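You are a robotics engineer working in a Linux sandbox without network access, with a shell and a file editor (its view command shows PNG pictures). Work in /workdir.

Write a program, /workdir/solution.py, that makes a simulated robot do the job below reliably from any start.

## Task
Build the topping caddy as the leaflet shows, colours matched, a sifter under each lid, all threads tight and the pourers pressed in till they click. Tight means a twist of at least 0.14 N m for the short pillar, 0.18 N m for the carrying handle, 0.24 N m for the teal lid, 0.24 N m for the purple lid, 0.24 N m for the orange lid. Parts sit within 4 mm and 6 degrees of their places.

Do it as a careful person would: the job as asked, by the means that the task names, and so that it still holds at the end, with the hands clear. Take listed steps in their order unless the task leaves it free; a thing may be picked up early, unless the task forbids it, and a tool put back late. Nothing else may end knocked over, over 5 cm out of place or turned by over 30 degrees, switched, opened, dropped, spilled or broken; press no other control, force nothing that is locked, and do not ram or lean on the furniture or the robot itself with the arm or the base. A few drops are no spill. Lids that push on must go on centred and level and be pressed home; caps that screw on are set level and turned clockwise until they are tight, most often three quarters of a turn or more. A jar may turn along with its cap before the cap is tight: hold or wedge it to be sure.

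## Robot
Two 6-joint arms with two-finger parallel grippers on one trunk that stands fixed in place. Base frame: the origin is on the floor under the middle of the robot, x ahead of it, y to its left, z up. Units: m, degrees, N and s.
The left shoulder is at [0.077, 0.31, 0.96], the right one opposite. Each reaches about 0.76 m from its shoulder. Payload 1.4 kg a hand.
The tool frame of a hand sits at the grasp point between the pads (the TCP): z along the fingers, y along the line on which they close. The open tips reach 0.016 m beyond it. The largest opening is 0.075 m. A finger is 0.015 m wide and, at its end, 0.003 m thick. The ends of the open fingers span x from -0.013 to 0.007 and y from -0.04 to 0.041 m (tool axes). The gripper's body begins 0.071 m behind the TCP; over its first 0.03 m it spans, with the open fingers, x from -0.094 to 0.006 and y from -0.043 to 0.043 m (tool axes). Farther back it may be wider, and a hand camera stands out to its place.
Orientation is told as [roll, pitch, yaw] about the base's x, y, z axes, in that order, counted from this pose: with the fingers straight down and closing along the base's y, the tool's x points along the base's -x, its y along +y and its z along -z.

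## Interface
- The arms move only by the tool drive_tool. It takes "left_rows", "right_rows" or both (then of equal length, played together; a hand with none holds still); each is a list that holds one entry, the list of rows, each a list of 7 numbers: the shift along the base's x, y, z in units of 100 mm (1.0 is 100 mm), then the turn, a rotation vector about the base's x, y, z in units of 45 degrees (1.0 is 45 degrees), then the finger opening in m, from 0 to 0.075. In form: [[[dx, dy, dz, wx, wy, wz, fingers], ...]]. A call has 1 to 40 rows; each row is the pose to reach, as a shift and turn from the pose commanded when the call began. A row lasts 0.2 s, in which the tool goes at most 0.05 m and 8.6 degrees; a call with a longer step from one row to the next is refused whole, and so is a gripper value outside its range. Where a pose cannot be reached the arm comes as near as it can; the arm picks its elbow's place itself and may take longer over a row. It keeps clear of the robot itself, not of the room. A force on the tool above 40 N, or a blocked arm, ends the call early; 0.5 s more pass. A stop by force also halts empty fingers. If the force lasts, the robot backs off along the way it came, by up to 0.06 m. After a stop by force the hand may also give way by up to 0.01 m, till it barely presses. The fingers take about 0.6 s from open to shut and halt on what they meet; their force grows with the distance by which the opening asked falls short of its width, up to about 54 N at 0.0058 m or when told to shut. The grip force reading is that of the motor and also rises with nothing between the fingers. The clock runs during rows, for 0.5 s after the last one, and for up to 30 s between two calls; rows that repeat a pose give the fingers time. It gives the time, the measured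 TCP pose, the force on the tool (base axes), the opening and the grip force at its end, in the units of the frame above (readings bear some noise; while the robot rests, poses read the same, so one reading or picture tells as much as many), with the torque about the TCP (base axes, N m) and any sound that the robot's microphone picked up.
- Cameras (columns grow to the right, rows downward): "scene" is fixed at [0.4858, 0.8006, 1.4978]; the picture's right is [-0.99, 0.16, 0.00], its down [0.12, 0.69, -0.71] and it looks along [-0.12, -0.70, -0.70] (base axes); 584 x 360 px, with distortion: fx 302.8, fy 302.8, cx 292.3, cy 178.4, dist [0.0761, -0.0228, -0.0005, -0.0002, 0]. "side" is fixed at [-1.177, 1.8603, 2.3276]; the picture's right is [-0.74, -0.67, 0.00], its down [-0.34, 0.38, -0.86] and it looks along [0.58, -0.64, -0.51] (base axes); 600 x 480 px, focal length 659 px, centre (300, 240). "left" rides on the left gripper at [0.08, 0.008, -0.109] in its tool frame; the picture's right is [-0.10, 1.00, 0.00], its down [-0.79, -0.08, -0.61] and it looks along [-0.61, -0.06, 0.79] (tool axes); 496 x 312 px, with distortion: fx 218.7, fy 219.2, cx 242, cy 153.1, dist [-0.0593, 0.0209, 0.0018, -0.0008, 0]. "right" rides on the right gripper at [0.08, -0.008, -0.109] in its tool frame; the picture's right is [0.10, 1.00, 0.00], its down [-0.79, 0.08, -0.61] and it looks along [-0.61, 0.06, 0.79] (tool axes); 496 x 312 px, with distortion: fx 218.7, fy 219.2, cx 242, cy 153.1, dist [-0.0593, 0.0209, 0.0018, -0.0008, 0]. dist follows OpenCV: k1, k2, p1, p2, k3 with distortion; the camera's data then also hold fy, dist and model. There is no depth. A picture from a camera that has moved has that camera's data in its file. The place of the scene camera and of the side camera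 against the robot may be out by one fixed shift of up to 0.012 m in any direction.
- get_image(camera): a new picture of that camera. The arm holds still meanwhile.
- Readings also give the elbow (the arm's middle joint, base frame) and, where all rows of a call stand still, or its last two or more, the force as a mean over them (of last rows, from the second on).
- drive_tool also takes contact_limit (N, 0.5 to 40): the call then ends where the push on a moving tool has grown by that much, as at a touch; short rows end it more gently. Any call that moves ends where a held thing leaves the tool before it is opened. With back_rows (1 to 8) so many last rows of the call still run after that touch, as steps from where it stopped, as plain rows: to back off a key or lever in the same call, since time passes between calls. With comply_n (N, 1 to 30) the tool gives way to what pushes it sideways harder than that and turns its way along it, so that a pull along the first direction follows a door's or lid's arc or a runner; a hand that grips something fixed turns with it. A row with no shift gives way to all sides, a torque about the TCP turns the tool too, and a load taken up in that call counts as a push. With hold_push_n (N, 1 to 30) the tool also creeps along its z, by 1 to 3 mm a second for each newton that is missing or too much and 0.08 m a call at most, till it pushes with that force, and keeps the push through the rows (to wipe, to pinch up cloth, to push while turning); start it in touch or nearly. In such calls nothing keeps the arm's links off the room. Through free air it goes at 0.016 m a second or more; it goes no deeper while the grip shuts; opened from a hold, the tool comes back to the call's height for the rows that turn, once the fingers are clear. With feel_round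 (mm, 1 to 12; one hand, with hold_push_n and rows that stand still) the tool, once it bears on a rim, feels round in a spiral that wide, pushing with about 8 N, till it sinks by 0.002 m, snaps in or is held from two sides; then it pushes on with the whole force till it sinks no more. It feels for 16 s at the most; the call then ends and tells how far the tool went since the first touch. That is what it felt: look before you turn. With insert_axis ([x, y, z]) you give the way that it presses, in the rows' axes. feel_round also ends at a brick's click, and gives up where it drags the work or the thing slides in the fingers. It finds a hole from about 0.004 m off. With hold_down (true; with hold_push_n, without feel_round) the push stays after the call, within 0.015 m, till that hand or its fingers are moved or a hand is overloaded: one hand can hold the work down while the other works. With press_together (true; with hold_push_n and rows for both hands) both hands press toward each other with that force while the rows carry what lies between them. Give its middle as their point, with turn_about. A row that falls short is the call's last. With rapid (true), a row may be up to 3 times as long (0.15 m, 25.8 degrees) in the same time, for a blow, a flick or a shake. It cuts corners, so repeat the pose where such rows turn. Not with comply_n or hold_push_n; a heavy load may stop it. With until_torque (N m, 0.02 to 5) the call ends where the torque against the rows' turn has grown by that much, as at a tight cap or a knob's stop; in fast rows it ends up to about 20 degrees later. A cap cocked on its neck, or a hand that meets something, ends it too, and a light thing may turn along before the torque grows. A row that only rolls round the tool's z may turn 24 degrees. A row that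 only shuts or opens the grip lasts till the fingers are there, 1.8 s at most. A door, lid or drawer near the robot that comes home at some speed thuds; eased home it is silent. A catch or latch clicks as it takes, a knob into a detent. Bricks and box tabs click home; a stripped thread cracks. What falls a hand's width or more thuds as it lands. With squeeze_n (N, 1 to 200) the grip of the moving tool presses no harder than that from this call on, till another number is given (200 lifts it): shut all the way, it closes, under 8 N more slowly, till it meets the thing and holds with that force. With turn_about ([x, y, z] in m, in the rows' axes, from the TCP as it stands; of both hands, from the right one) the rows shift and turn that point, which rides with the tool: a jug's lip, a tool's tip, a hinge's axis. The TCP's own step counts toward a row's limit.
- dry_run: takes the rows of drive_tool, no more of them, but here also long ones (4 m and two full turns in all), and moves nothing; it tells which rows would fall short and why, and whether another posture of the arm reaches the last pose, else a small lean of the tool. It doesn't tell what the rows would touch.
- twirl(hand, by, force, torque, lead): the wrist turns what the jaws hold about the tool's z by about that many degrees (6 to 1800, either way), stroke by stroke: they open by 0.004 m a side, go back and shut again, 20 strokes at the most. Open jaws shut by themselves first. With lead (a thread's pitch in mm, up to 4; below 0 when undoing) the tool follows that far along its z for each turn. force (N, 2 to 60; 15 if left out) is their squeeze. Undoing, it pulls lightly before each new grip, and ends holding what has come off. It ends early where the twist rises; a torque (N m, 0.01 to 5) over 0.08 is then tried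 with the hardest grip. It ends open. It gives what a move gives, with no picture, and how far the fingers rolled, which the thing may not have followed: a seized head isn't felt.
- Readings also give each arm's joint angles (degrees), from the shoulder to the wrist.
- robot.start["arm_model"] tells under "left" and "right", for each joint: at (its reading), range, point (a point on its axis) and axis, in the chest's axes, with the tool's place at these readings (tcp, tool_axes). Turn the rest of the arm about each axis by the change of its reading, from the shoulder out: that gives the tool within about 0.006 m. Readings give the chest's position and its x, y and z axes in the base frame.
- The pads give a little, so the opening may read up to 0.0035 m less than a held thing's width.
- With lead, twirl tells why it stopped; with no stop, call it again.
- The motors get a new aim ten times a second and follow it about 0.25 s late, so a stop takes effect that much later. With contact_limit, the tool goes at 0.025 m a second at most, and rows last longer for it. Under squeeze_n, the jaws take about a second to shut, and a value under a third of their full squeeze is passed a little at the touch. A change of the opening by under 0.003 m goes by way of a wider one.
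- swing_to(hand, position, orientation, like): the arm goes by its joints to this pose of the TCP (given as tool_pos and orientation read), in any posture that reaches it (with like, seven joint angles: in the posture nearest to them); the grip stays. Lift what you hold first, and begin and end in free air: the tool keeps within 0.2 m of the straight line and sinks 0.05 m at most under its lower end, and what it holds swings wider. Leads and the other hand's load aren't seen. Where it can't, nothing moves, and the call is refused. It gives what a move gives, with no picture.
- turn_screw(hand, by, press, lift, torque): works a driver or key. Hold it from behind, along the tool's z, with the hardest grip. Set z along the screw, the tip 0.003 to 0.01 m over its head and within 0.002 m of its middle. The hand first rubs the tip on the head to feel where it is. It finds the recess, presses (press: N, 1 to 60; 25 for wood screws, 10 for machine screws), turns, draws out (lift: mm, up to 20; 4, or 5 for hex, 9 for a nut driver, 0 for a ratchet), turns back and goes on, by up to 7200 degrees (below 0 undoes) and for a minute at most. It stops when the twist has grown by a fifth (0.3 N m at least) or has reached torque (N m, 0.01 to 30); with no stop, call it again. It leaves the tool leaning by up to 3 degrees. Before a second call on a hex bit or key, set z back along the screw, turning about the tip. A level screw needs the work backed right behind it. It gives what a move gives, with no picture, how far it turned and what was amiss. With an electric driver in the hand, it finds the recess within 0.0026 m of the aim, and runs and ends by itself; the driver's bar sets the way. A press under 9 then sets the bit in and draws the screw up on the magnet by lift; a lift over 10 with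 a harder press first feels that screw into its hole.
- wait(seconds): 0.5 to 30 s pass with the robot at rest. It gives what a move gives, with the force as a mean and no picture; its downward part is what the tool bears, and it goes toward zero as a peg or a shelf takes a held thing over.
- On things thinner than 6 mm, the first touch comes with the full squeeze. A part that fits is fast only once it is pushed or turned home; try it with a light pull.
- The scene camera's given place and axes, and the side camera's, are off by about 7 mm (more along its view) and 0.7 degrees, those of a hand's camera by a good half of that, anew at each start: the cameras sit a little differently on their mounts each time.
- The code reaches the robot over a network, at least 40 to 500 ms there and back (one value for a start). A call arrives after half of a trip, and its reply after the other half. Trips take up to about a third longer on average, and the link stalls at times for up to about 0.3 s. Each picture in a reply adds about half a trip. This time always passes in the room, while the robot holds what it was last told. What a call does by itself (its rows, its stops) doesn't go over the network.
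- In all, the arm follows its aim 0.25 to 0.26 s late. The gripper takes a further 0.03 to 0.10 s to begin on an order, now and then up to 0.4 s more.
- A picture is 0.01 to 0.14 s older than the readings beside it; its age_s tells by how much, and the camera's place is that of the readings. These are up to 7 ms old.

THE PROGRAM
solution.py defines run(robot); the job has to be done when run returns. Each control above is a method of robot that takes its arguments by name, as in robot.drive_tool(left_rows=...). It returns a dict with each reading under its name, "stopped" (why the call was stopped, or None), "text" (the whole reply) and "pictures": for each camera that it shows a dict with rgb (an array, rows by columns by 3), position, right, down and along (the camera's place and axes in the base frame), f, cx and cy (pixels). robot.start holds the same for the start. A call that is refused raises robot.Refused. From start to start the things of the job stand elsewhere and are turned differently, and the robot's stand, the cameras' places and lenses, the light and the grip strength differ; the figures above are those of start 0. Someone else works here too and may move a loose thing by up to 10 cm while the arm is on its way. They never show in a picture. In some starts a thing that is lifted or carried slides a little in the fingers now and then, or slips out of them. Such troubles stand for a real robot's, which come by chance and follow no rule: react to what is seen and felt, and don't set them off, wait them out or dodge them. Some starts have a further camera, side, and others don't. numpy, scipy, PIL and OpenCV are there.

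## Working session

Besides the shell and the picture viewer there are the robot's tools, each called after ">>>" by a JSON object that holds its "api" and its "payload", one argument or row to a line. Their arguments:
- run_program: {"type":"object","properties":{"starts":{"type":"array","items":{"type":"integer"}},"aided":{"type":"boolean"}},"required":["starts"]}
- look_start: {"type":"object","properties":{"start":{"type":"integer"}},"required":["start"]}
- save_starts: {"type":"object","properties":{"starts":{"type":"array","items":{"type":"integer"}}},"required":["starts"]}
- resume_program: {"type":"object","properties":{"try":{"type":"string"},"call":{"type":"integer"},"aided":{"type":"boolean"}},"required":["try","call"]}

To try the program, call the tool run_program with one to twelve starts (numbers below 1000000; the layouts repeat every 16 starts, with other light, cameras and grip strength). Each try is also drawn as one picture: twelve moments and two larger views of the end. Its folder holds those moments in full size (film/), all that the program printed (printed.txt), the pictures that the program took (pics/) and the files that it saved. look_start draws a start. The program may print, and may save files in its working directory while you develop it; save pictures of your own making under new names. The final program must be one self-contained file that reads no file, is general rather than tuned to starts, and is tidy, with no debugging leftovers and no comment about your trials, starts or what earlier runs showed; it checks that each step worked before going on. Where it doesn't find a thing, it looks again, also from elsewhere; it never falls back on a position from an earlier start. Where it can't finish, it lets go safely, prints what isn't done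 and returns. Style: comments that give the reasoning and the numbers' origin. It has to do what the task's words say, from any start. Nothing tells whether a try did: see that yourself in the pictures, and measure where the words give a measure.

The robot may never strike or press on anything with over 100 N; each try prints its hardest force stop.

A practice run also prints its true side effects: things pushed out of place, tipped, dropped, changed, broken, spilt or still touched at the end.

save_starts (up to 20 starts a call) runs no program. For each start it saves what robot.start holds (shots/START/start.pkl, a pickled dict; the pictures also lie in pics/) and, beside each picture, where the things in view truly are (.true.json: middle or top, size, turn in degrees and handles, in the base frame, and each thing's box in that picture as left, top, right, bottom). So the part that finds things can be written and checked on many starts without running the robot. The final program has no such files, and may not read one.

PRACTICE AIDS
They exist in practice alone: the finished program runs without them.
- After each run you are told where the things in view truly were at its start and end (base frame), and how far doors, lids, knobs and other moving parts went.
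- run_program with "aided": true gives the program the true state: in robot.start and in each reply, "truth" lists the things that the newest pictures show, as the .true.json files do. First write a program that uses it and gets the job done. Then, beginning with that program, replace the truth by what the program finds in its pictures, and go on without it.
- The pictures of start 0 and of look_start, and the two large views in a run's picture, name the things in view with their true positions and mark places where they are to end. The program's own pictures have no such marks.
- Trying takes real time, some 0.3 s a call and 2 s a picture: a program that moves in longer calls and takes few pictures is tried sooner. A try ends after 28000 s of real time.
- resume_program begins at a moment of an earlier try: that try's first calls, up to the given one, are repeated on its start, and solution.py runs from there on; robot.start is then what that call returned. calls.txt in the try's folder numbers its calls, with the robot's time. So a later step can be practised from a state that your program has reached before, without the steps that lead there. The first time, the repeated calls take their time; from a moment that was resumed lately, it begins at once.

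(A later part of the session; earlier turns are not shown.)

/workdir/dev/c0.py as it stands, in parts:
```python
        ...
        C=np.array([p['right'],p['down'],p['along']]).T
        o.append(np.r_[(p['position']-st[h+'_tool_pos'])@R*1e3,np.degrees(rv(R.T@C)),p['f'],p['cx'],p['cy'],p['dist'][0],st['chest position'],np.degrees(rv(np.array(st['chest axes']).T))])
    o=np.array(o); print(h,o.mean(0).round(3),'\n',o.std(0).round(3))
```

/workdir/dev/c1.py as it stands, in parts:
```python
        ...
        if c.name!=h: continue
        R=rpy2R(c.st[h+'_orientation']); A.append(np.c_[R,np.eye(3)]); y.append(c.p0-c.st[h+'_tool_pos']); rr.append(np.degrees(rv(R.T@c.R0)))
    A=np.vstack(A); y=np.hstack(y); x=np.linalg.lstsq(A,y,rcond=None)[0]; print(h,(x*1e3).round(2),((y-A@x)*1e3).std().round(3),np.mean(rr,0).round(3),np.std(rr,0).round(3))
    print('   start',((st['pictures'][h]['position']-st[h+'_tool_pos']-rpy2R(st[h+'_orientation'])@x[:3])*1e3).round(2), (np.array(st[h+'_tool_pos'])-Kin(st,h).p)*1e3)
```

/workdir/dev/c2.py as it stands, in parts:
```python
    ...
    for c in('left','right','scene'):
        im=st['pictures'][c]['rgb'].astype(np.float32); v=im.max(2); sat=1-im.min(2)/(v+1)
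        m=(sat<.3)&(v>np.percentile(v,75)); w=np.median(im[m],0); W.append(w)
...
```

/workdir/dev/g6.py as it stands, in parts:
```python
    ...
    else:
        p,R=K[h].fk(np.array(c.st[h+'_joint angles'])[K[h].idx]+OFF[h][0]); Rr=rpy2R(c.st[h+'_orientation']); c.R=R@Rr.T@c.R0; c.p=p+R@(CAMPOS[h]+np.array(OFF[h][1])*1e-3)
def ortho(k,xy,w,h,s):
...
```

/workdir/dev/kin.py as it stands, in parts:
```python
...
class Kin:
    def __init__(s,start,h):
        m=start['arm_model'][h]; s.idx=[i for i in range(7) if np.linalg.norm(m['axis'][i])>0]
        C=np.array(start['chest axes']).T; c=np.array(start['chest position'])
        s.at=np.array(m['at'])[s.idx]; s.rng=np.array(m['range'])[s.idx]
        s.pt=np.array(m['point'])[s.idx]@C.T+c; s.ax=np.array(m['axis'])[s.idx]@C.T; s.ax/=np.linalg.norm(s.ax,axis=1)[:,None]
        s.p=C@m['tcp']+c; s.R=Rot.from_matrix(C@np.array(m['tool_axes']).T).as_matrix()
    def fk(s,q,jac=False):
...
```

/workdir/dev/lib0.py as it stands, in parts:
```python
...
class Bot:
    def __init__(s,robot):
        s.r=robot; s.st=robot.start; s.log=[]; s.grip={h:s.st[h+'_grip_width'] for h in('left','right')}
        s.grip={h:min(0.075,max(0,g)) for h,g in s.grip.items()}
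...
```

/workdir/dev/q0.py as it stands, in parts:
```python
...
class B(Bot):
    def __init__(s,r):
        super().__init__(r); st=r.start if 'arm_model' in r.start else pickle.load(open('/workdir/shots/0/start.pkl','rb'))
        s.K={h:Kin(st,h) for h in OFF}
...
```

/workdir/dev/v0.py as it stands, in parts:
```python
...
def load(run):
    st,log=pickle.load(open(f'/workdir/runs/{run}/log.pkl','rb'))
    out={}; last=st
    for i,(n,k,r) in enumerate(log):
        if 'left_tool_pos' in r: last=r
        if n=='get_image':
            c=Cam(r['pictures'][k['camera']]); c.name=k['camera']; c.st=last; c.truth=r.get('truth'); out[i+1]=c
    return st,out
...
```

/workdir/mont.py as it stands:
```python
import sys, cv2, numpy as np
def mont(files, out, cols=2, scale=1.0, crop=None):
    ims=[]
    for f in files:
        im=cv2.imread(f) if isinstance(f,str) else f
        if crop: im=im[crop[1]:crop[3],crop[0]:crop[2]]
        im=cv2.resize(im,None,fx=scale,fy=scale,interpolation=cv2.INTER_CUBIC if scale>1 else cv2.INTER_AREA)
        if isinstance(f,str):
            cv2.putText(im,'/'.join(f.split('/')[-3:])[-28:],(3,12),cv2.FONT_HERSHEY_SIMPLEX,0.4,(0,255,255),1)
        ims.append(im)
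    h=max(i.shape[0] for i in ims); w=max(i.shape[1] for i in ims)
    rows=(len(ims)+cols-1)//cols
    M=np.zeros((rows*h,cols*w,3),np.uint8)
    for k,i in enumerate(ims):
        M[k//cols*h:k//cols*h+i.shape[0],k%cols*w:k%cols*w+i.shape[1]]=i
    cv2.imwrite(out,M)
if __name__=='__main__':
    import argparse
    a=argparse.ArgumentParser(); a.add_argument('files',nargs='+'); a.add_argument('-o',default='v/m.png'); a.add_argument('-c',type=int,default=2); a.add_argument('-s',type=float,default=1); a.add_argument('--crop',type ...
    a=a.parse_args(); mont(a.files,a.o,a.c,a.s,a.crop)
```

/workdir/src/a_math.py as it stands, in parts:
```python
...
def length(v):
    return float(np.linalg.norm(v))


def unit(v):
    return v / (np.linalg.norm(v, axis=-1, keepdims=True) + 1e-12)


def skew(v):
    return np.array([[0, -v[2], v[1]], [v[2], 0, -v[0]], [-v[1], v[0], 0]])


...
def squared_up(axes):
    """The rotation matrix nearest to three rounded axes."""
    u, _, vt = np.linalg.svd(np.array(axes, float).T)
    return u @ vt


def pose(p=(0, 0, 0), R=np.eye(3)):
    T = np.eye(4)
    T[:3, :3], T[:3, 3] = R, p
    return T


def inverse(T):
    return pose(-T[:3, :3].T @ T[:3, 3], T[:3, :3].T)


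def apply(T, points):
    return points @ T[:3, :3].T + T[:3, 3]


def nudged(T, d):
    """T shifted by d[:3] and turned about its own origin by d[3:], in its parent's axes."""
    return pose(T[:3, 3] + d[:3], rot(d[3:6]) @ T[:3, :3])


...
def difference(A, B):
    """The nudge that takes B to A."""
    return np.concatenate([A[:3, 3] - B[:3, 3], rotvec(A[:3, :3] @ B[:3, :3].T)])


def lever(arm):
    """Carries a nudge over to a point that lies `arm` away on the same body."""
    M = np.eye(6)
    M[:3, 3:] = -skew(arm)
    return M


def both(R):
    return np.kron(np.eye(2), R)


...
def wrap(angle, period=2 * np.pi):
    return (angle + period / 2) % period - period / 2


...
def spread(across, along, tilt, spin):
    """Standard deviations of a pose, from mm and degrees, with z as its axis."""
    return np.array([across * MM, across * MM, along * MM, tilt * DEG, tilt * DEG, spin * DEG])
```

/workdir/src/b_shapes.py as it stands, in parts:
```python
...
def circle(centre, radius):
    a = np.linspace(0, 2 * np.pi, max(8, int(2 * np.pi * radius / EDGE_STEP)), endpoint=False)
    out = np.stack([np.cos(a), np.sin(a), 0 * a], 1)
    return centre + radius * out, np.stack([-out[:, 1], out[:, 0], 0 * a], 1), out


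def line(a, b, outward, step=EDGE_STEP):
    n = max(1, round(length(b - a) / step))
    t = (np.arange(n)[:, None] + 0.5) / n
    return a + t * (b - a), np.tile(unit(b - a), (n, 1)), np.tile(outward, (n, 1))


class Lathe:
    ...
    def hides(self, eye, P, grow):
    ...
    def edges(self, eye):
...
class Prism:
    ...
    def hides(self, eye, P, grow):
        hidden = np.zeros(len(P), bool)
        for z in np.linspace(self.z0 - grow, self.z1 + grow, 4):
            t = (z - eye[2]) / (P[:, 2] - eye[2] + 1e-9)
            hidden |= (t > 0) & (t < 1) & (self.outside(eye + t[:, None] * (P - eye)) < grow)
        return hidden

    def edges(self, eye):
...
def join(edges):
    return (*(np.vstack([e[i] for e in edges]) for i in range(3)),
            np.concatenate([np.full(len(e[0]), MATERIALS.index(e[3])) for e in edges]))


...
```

```bash
cd /workdir/src; cat > c_belief.py <<'E'

# -------------------------------------------------------------------- belief
# One Kalman filter holds the errors of both arms, of the cameras' mounts and of every part's
# pose. A picture only tells where a part is relative to a camera; the filter shares that out.

class Belief:
    def __init__(self):
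        self.cov = np.zeros((0, 0))
        self.owners = []

    def add(self, owner, sigma):
        n, m = len(self.cov), len(sigma)
        self.cov = np.pad(self.cov, (0, m))
        self.cov[n:, n:] = np.diag(np.square(sigma))
        self.owners.append(owner)
        return slice(n, n + m)

    def replace(self, slot, J, sigma):
        """The states in `slot` become J times the old state, plus fresh noise."""
        rows = J @ self.cov
        self.cov[slot, :], self.cov[:, slot] = rows, rows.T
        self.cov[slot, slot] = rows @ J.T + np.diag(np.square(sigma))

    def loosen(self, slot, sigma, axes=np.eye(3)):
        self.cov[slot, slot] += both(axes) @ np.diag(np.square(sigma)) @ both(axes).T

    def correct(self, J, before, found, after):
        """J times the state had covariance `before`; it was `found`, with covariance `after`."""
        gain = np.linalg.solve(before, J @ self.cov).T
        self.cov -= gain @ (before - after) @ gain.T
        self.cov = (self.cov + self.cov.T) / 2
        step = gain @ found
        for owner in self.owners:
            owner.correct(step[owner.slot])

    def observe(self, J, found, sigma):
        """J times the state was measured as `found`, with independent errors `sigma`."""
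        before = J @ self.cov @ J.T + 1e-14 * np.eye(len(J))
        gain = before @ np.linalg.inv(before + np.diag(np.square(sigma)))
        self.correct(J, before, gain @ found, before - gain @ before)


class Frame:
    """An uncertain pose, relative to a parent frame or (parent None) to the room."""

    def __init__(self, belief, parent, local, sigma):
        self.belief, self.parent, self.local = belief, parent, local
        self.slot = belief.add(self, sigma)

    def correct(self, step):
        self.local = nudged(self.local, step)

    def world(self):
        return self.parent.world() @ self.local if self.parent else self.local

    def jacobian(self):
        """How the pose in the room is nudged by each of the filter's states."""
        if self.parent:
            R = self.parent.world()[:3, :3]
            J = lever(R @ self.local[:3, 3]) @ self.parent.jacobian()
        else:
            R, J = np.eye(3), np.zeros((6, len(self.belief.cov)))
        J[:, self.slot] += both(R)
        return J

    def relative_jacobian(self, other):
        if other is None:
            return self.jacobian()
        return self.jacobian() - lever(self.world()[:3, 3] - other.world()[:3, 3]) @ other.jacobian()

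    def hand_over(self, parent, sigma):
        """From now on it rides with `parent`; the change may have disturbed it by `sigma`."""
        T = parent.world() if parent else np.eye(4)
        J = both(T[:3, :3].T) @ self.relative_jacobian(parent)
        self.parent, self.local = parent, inverse(T) @ self.world()
        self.belief.replace(self.slot, J, sigma)

    def put(self, parent, local, sigma):
        """Forgets what was known and takes it to be at `local`."""
        self.parent, self.local = parent, local
        self.belief.replace(self.slot, np.zeros((6, len(self.belief.cov))), sigma)


class Part(Frame):
    def __init__(self, belief, name, shape, foot=TABLE):
        super().__init__(belief, None, pose(), np.zeros(6))
        self.name, self.shape = name, shape
        self.foot = foot        # the height at which it is laid out
        self.known = False

    def middle(self):
        return apply(self.world(), Z * self.shape.height / 2)

E
cat > d_arm.py <<'E'

# ----------------------------------------------------------------------- arm

GEAR = np.array([80, 80, 80, 10, 10, 10.0])     # N m/rad, from the lag of each joint under load
OPEN = 0.075


class Arm:
    """Kinematics of one arm, with what is learned about how its readings err."""

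    def __init__(self, belief, side, start):
        self.belief, self.side, self.sign = belief, side, 1 if side == 'left' else -1
        model = start['arm_model'][side]
        chest = pose(start['chest position'], squared_up(start['chest axes']))
        self.turning = [i for i, axis in enumerate(model['axis']) if length(axis)]
        self.zero = np.array(model['at'])[self.turning] * DEG
        self.limits = np.array(model['range'])[self.turning] * DEG
        self.points = apply(chest, np.array(model['point'])[self.turning])
        self.axes = unit(np.array(model['axis'])[self.turning] @ chest[:3, :3].T)
        self.tool = chest @ pose(model['tcp'], squared_up(model['tool_axes']))
        self.shoulder = self.points[0]
        self.cross = np.array([skew(a) for a in self.axes])

        self.errors = np.zeros(len(ERROR_SPREAD))
        self.slot = belief.add(self, ERROR_SPREAD)
        self.joints = self.zero
        self.reading = self.tool
        self.read(start)
        self.command = self.reading
        self.aim = min(self.width, OPEN)
        self.held = None

        # The camera's reported place is the tool reading plus the mount, plus a fixed shift.
        picture = start['pictures'][side]
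        axes = squared_up([picture[k] for k in ('right', 'down', 'along')])
        self.mount = pose([0.080, 0.0078 * self.sign, -0.1094], self.tool[:3, :3].T @ axes)
        self.camera_shift = picture['position'] - (self.reading @ self.mount)[:3, 3]
        self.camera = Frame(belief, self, self.mount, spread(3, 3, 0.4, 0.4))

    def chain(self, q):
        """The tool pose at joint angles q, with each joint's point and axis."""
        a = (q - self.zero)[:, None, None]
        turns = np.eye(3) + np.sin(a) * self.cross + (1 - np.cos(a)) * self.cross @ self.cross
        R, t = np.eye(3), np.zeros(3)
        points, axes = np.empty((6, 3)), np.empty((6, 3))
        for i, (Q, p) in enumerate(zip(turns, self.points)):
            points[i], axes[i] = R @ p + t, R @ self.axes[i]
            R = R @ Q
            t = points[i] - R @ p
        return pose(t, R) @ self.tool, points, axes

    def forward(self, q):
        T, points, axes = self.chain(q)
        return T, np.vstack([np.cross(axes, T[:3, 3] - points).T, axes.T])

    def solve(self, T, q):
        """Joint angles near q that give the tool pose T, or None."""
        for _ in range(30):
            now, J = self.forward(q)
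            miss = difference(T, now)
            if length(miss) < 2e-5:
                return q
            step = np.linalg.solve(J.T @ J + 1e-5 * np.eye(6), J.T @ miss)
            q = q + step * min(1, 0.4 / np.abs(step).max())
        return None

    def error_terms(self, q):
        """True minus read joint angles are this matrix times self.errors."""
        T, points, axes = self.chain(q)
        # Rough link masses (kg) at the elbow, the wrist and the palm; the filter learns the scale.
        masses = ((1.2, points[2], 2), (1.0, points[3], 3), (1.0, apply(T, np.array([-0.044, 0, -0.12])), 6))
        weight = np.zeros(6)
        for kg, at, carriers in masses:
            weight[:carriers] += (np.cross(at - points, -9.8 * kg * Z) * axes).sum(1)[:carriers]
        return np.hstack([np.eye(6), np.diag(weight), np.eye(6)])

    def true_joints(self, q):
        return q + self.error_terms(q) @ self.errors

    def correct(self, step):
        self.errors = self.errors + step
        self.state = None

    def now(self):
        if self.state is None:
            terms = self.error_terms(self.joints)
            T, J = self.forward(self.joints + terms @ self.errors)
            self.state = T, J @ terms
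        return self.state

    def world(self):
        return self.now()[0]

    def jacobian(self):
        J = np.zeros((6, len(self.belief.cov)))
        J[:, self.slot] = self.now()[1]
        return J

    def read(self, reply):
        roll, pitch, yaw = np.array(reply[self.side + '_orientation']) * DEG
        R = rot(Z * yaw) @ rot(Y * pitch) @ rot(X * roll) @ FINGERS_DOWN
        self.width = reply[self.side + '_grip_width']
        self.note(pose(reply[self.side + '_tool_pos'], R), np.array(reply[self.side + '_joint angles'])[self.turning] * DEG)

    def note(self, reading, near):
        """Takes a new tool reading. It is finer than the joint readings, so the joints follow from it."""
        q = self.solve(reading, near)
        q = near if q is None else q
        # What the error model leaves out is new in each posture.
        keep = np.exp(-np.abs(q - self.joints).max() / PLAY_RANGE)
        if keep < 0.99:
            play = slice(self.slot.stop - 6, self.slot.stop)
            self.errors[-6:] *= keep
            self.belief.replace(play, keep * np.eye(len(self.belief.cov))[play], np.sqrt(1 - keep ** 2) * ERROR_SPREAD[-6:])
        self.reading, self.joints, self.state = reading, q, None

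    def note_picture(self, picture):
        axes = squared_up([picture[k] for k in ('right', 'down', 'along')])
        self.note(pose(picture['position'] - self.camera_shift, axes) @ inverse(self.mount), self.joints)


ERROR_SPREAD = np.r_[[3.0] * 6, 0, .1, .15, .5, .5, .5, [.15, .15, .15, .25, .25, .25]] * DEG
PLAY_RANGE = 20 * DEG


def hand_solids(side, width):
    """The gripper as (solid, its pose in the tool frame)."""
    fingers = [pose(Y * s * width / 2, np.diag([1.0, s, 1])) for s in (1, -1)]
    return ([(hull, T) for T in fingers for hull in FINGER_HULLS] + [(hull, pose()) for hull in PALM_HULLS]
            + [(CAMERA_HULL, pose(Y * (0.008 if side == 'left' else -0.008)))])

E
cat > e_view.py <<'E'

# -------------------------------------------------------------------- vision

# Hue (degrees), its tolerance and the least saturation of each paint, after white balance.
PAINTS = {'yellow': (44.5, 7, 0.50), 'red': (5, 9, 0.50), 'green': (97, 25, 0.30), 'orange': (23, 7, 0.58),
          'purple': (292, 25, 0.28), 'teal': (181, 20, 0.32), 'wood': (30, 7, 0.28), 'rim': (30, 9, 0.28)}


def ramp(x, zero, one):
    return np.clip((x - zero) / (one - zero), 0, 1)


def sample(image, uv):
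    """Bilinear values of an image at pixel positions of shape (m, n, 2)."""
    return cv2.remap(image, uv.astype(np.float32), None, cv2.INTER_LINEAR, borderMode=cv2.BORDER_REPLICATE)


class Fit:
    """A model laid on a picture: how it had to be nudged, and how much of its outline agreed."""

    def __init__(self, nudge=None, before=None, after=None, matched=0, shown=0):
        self.nudge, self.before, self.after, self.matched, self.shown = nudge, before, after, matched, shown
        self.share = matched / max(shown, 1)


class View:
    """One picture, with the means to fit the parts' outlines to it."""

    def __init__(self, picture, camera, whites):
        self.camera = camera
        self.focal = np.array([picture['f'], picture.get('fy', picture['f'])])
        self.centre = np.array([picture['cx'], picture['cy']])
        self.lens = picture.get('dist', np.zeros(5))
        rgb = picture['rgb'].astype(np.float32)
        self.size = np.array(rgb.shape[1::-1])
        # The bright, pale pixels are mostly the white bench. `whites` gathers them over a camera's pictures.
        value = rgb.max(2)
        pale = (rgb.min(2) > 0.7 * value) & (value > np.percentile(value, 75))
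        if pale.mean() > 0.05 or not whites:
            whites.append(np.median(rgb[pale], 0))
        self.rgb = rgb / np.median(whites, 0).astype(np.float32)
        self.soft = cv2.GaussianBlur(self.rgb, (0, 0), 1.2)
        self.hsv = cv2.split(cv2.cvtColor(cv2.GaussianBlur(self.rgb, (0, 0), 0.6), cv2.COLOR_RGB2HSV))
        self.maps = {}

    def likeness(self, material):
        """For each pixel, from 0 to 1, how well it could be that material."""
        if material not in self.maps:
            hue, saturation, value = self.hsv
            if material in PAINTS:
                middle, tolerance, least = PAINTS[material]
                like = ramp(np.abs(wrap(hue - middle, 360)), 1.6 * tolerance, 0.7 * tolerance)
                like *= ramp(saturation, least - 0.12, least) * ramp(value, 0.05, 0.12)
                if material == 'wood':
                    like *= ramp(saturation, 0.68, 0.56)
            elif material == 'steel':
                like = ramp(saturation, 0.5, 0.3) * ramp(value, 0.3, 0.45)
            elif material == 'hole':
                like = ramp(value, 0.75, 0.5)
            else:
                like = ramp(saturation, 0.4, 0.25) * ramp(value, 0.62, 0.45)
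            self.maps[material] = like.astype(np.float32)
        return self.maps[material]

    def like_at(self, material, uv):
        like = np.zeros(uv.shape[:2], np.float32)
        for m in np.unique(material):
            like[material == m] = sample(self.likeness(MATERIALS[m]), uv[material == m])
        return like

    def project(self, P):
        """Pixels of points in the room, their derivatives by the points, and which are in the picture."""
        C = self.camera.world()
        Q = (P - C[:3, 3]) @ C[:3, :3]
        depth = np.maximum(Q[:, 2:], 1e-3)
        xy = Q[:, :2] / depth
        r2 = np.minimum((xy ** 2).sum(1, keepdims=True), 4)
        k1, k2, p1, p2, k3 = self.lens
        gain = 1 + r2 * (k1 + r2 * (k2 + r2 * k3))
        tangential = np.array([p2, p1])
        uv = self.centre + self.focal * (xy * (gain + 2 * xy @ tangential[:, None]) + tangential * r2)
        slope = (self.focal * gain / depth)[:, :, None] * (C[:3, :2].T - xy[:, :, None] * C[:3, 2])
        return uv, slope, (Q[:, 2] > 0.02) & (r2[:, 0] < 4) & ((uv > 3) & (uv < self.size - 4)).all(1)

    def outline(self, edges, T, screens):
        """The visible edge samples of a model at pose T: pixels, normals, motion per nudge, materials."""
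        P, tangent, outward, material = edges(apply(inverse(T), self.camera.world()[:3, 3]))
        P = apply(T, P)
        uv, slope, keep = self.project(P)
        keep[keep] = ~hidden(screens, self.camera.world()[:3, 3], P[keep])
        along = np.einsum('nij,nj->ni', slope, tangent @ T[:3, :3].T)
        # Samples that crowd closer than 2.5 pixels would only repeat each other.
        density = np.minimum(1, np.linalg.norm(along, axis=1) * EDGE_STEP / 2.5)
        keep &= np.diff(np.floor(np.cumsum(density)), prepend=0) > 0
        P, uv, slope, along, outward = P[keep], uv[keep], slope[keep], unit(along[keep]), outward[keep]
        normal = along[:, ::-1] * [1, -1]
        normal *= np.sign(np.einsum('ni,nij,nj->n', normal, slope, outward @ T[:3, :3].T))[:, None]
        motion = np.concatenate([slope, np.cross((P - T[:3, 3])[:, None], slope)], 2)
        return uv, normal, motion, material[keep]

    def search(self, outline, cov):
        """The likeliest nudge within `cov`, by random trials that close in on the best so far."""
        pick = slice(None, None, len(outline[0]) // 120 + 1)
        uv, normal, motion, material = (a[pick] for a in outline)
        root = np.linalg.cholesky(cov)
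        random = np.random.default_rng(0)
        best = np.zeros(6)
        for count, width in ((1500, 1.3), (400, 0.6), (300, 0.35), (200, 0.2), (200, 0.1)):
            trials = best + width * random.normal(size=(count, 6)) * (np.arange(count) > 0)[:, None]
            at = uv[:, None] + np.einsum('nij,mj->nmi', motion @ root, trials)
            inner, outer = at - 2 * normal[:, None], at + 2 * normal[:, None]
            contrast = np.linalg.norm(sample(self.soft, inner) - sample(self.soft, outer), axis=2)
            score = contrast / (contrast + 0.15) * self.like_at(material, inner)
            score *= ((at > 0) & (at < self.size)).all(2)
            best = trials[np.argmax(score.mean(0) - 0.002 * (trials ** 2).sum(1))]
        return root @ best

    def edge_offsets(self, outline, reach):
        """For each sample, how far along its normal the picture's edge lies, and how clear that is."""
        uv, normal, _, material = outline
        s = np.arange(-reach - 2.5, reach + 2.6, 0.5)
        at = uv[:, None] + s[:, None] * normal[:, None]
        along = normal[:, None, ::-1] * [1, -1]
        colours = sum(sample(self.rgb, at + k * along) for k in (-0.8, 0, 0.8)) / 3
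        step = np.linalg.norm(colours[:, 4:] - colours[:, :-4], axis=2)[:, 2:-2]
        before, here, after = step[:, :-2], step[:, 1:-1], step[:, 2:]
        s = s[5:-5]
        clear = (here >= before) & (here > after) & (here > 0.035)
        clear = clear * here / (here + 0.12) * self.like_at(material, at[:, 1:-9])
        i, k = np.arange(len(uv)), np.argmax(clear * np.exp(-0.5 * (1.3 * s / reach) ** 2), 1)
        peak = 0.5 * (before - after)[i, k] / np.minimum((before - 2 * here + after)[i, k], -1e-6)
        return s[k] + 0.5 * np.clip(peak, -1, 1), clear[i, k]

    def fit(self, edges, T, cov, screens):
        """Lays a model on the picture. T is where it is expected, `cov` how far that may be off."""
        # Shading and rounded corners bias any one view; this much of a miss is put down to them.
        far = length(T[:3, 3] - self.camera.world()[:3, 3])
        cov = cov + np.diag(np.square(spread(far, far, 0.05, 0.05)))
        outline = self.outline(edges, T, screens)
        if len(outline[0]) < 10:
            return Fit()
        across = np.einsum('ni,nij->nj', outline[1], outline[2])
        d = np.zeros(7)     # the nudge, and a swelling of the whole outline in pixels
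        if np.sqrt(((across @ cov) * across).sum(1).mean()) > 1.2:
            d[:6] = self.search(outline, cov)
        prior = np.linalg.inv(np.pad(cov, (0, 1)) + np.diag([0] * 6 + [0.15 ** 2]))
        for reach in (4, 2.5, 2):
            outline = self.outline(edges, nudged(T, d), screens)
            if len(outline[0]) < 10:
                return Fit()
            offset, clear = self.edge_offsets(outline, reach)
            A = np.c_[np.einsum('ni,nij->nj', outline[1], outline[2]), np.ones(len(offset))]
            target = offset + A[:, :6] @ d[:6]
            for scale in (reach / 2, reach / 3, reach / 4, reach / 4):
                weight = clear / (1 + ((target - A @ d) / scale) ** 2) ** 2 / 0.3 ** 2
                information = prior + (A.T * weight) @ A
                d = np.linalg.solve(information, (A.T * weight) @ target)
        matched = (np.abs(target - A @ d) < 1) & (clear > 0.12)
        self.last = outline[0] + outline[1] * offset[:, None], outline[0], matched, information - prior, (A.T * weight) @ target  # DEV
        return Fit(d[:6], cov, np.linalg.inv(information)[:6, :6], int(matched.sum()), len(matched))


def hidden(screens, eye, P):
    """Which points lie behind one of the screens: (solid, inverse pose, centre, size, margin)."""
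    out = np.zeros(len(P), bool)
    ray = P - eye
    for solid, back, centre, size, margin in screens:
        t = np.clip(ray @ (centre - eye) / (ray ** 2).sum(1), 0, 1)
        near = ~out & (((eye + t[:, None] * ray - centre) ** 2).sum(1) < (size + margin) ** 2)
        if near.any():
            out[near] = solid.hides(apply(back, eye), apply(back, P[near]), margin)
    return out

E
cd ..; cat > dev/lib.py <<'E'
import glob,sys,pickle
for _f in sorted(glob.glob('/workdir/src/*.py')): exec(compile(open(_f).read(),_f,'exec'))
np.set_printoptions(suppress=True,linewidth=220,precision=3)
def overlay(pic,items,scale=2,crop=None,flip=True):
    im=cv2.resize(pic['rgb'][...,::-1],None,fx=scale,fy=scale,interpolation=cv2.INTER_CUBIC)
    for uv,col in items:
        for q in uv:
            if np.abs(q).max()<2000: cv2.circle(im,tuple((((q+.5)*scale-.5)*16).astype(int).tolist()),16,col,-1,cv2.LINE_AA,4)
    if crop: im=im[crop[1]*scale:crop[3]*scale,crop[0]*scale:crop[2]*scale]
    return cv2.rotate(im,cv2.ROTATE_180) if flip else im
sys.path.insert(0,'/workdir')
from mont import mont
E
cat > dev/f1.py <<'E'
# fit the finger outline and the mount errors over all saved starts
from lib import *
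from scipy.optimize import least_squares
FO=FINGER_OUTLINE.copy()
def finger_edges(width,FO):
    E=[]
    for s in(1,-1):
        Q=(FO+Y*width/2)*[1,s,1]
        for a,b,o in zip(Q,Q[1:],[(-1,-s,0),(-1,-s,0),(0,-s,1),(1,0,1),(1,s,0),(1,s,0)]): E.append((*line(a,b,np.array(o,float)),'black'))
    return lambda eye: join(E)
V=[]
for s in range(16):
    st=pickle.load(open(f'/workdir/shots/{s}/start.pkl','rb')); B=Belief()
    for h in('left','right'):
        a=Arm(B,h,st); v=View(st['pictures'][h],a.camera,[]); V.append((s,a,v,st['pictures'][h]))
ims=[]
for s,a,v,pic in V[:12]:
    J=-a.camera.relative_jacobian(a); J=lever(a.world()[:3,3]-a.camera.world()[:3,3])@J
    f=v.fit(finger_edges(a.width,FO),a.world(),J@a.belief.cov@J.T,[]); a.belief.correct(J,f.before,f.nudge,f.after)
    print(s,a.side,f.matched,f.shown,difference(a.camera.local,a.mount)*[1e3,1e3,1e3,57,57,57])
    ims.append(overlay(pic,[(v.last[1][v.last[2]],(0,255,0)),(v.last[1][~v.last[2]],(0,0,255))],2,(100,100,400,240)))
mont(ims,'../v/a.png',3,1)
E
cd dev; python3 f1.py
```

```text
0 left 80 113 [ 0.894 -1.145  6.597 -0.096 -0.307  0.464]
0 right 92 113 [ 1.53   0.569  8.887 -0.458 -0.083 -0.251]
1 left 79 113 [-0.618  5.017  7.45  -0.01   0.098  0.233]
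1 right 91 112 [ 4.544  3.427  3.241 -0.295  0.035 -0.231]
2 left 89 113 [-2.717  3.976  8.306 -0.324 -0.081  0.614]
2 right 89 113 [-0.114 -2.025 11.845 -0.361  0.017 -0.145]
3 left 91 111 [ 6.219  6.814 -0.887  0.185 -0.175  0.486]
3 right 91 113 [ 1.5   -0.296  5.799 -0.166 -0.061 -0.158]
4 left 89 112 [ 3.931  2.133  2.882 -0.019 -0.185  0.313]
4 right 94 110 [ 8.382  0.163 -4.068 -0.317 -0.011 -0.496]
5 left 89 112 [0.376 0.907 4.308 0.24  0.017 0.319]
5 right 93 113 [ 4.54  -0.056  6.309 -0.038  0.277 -0.1  ]
```

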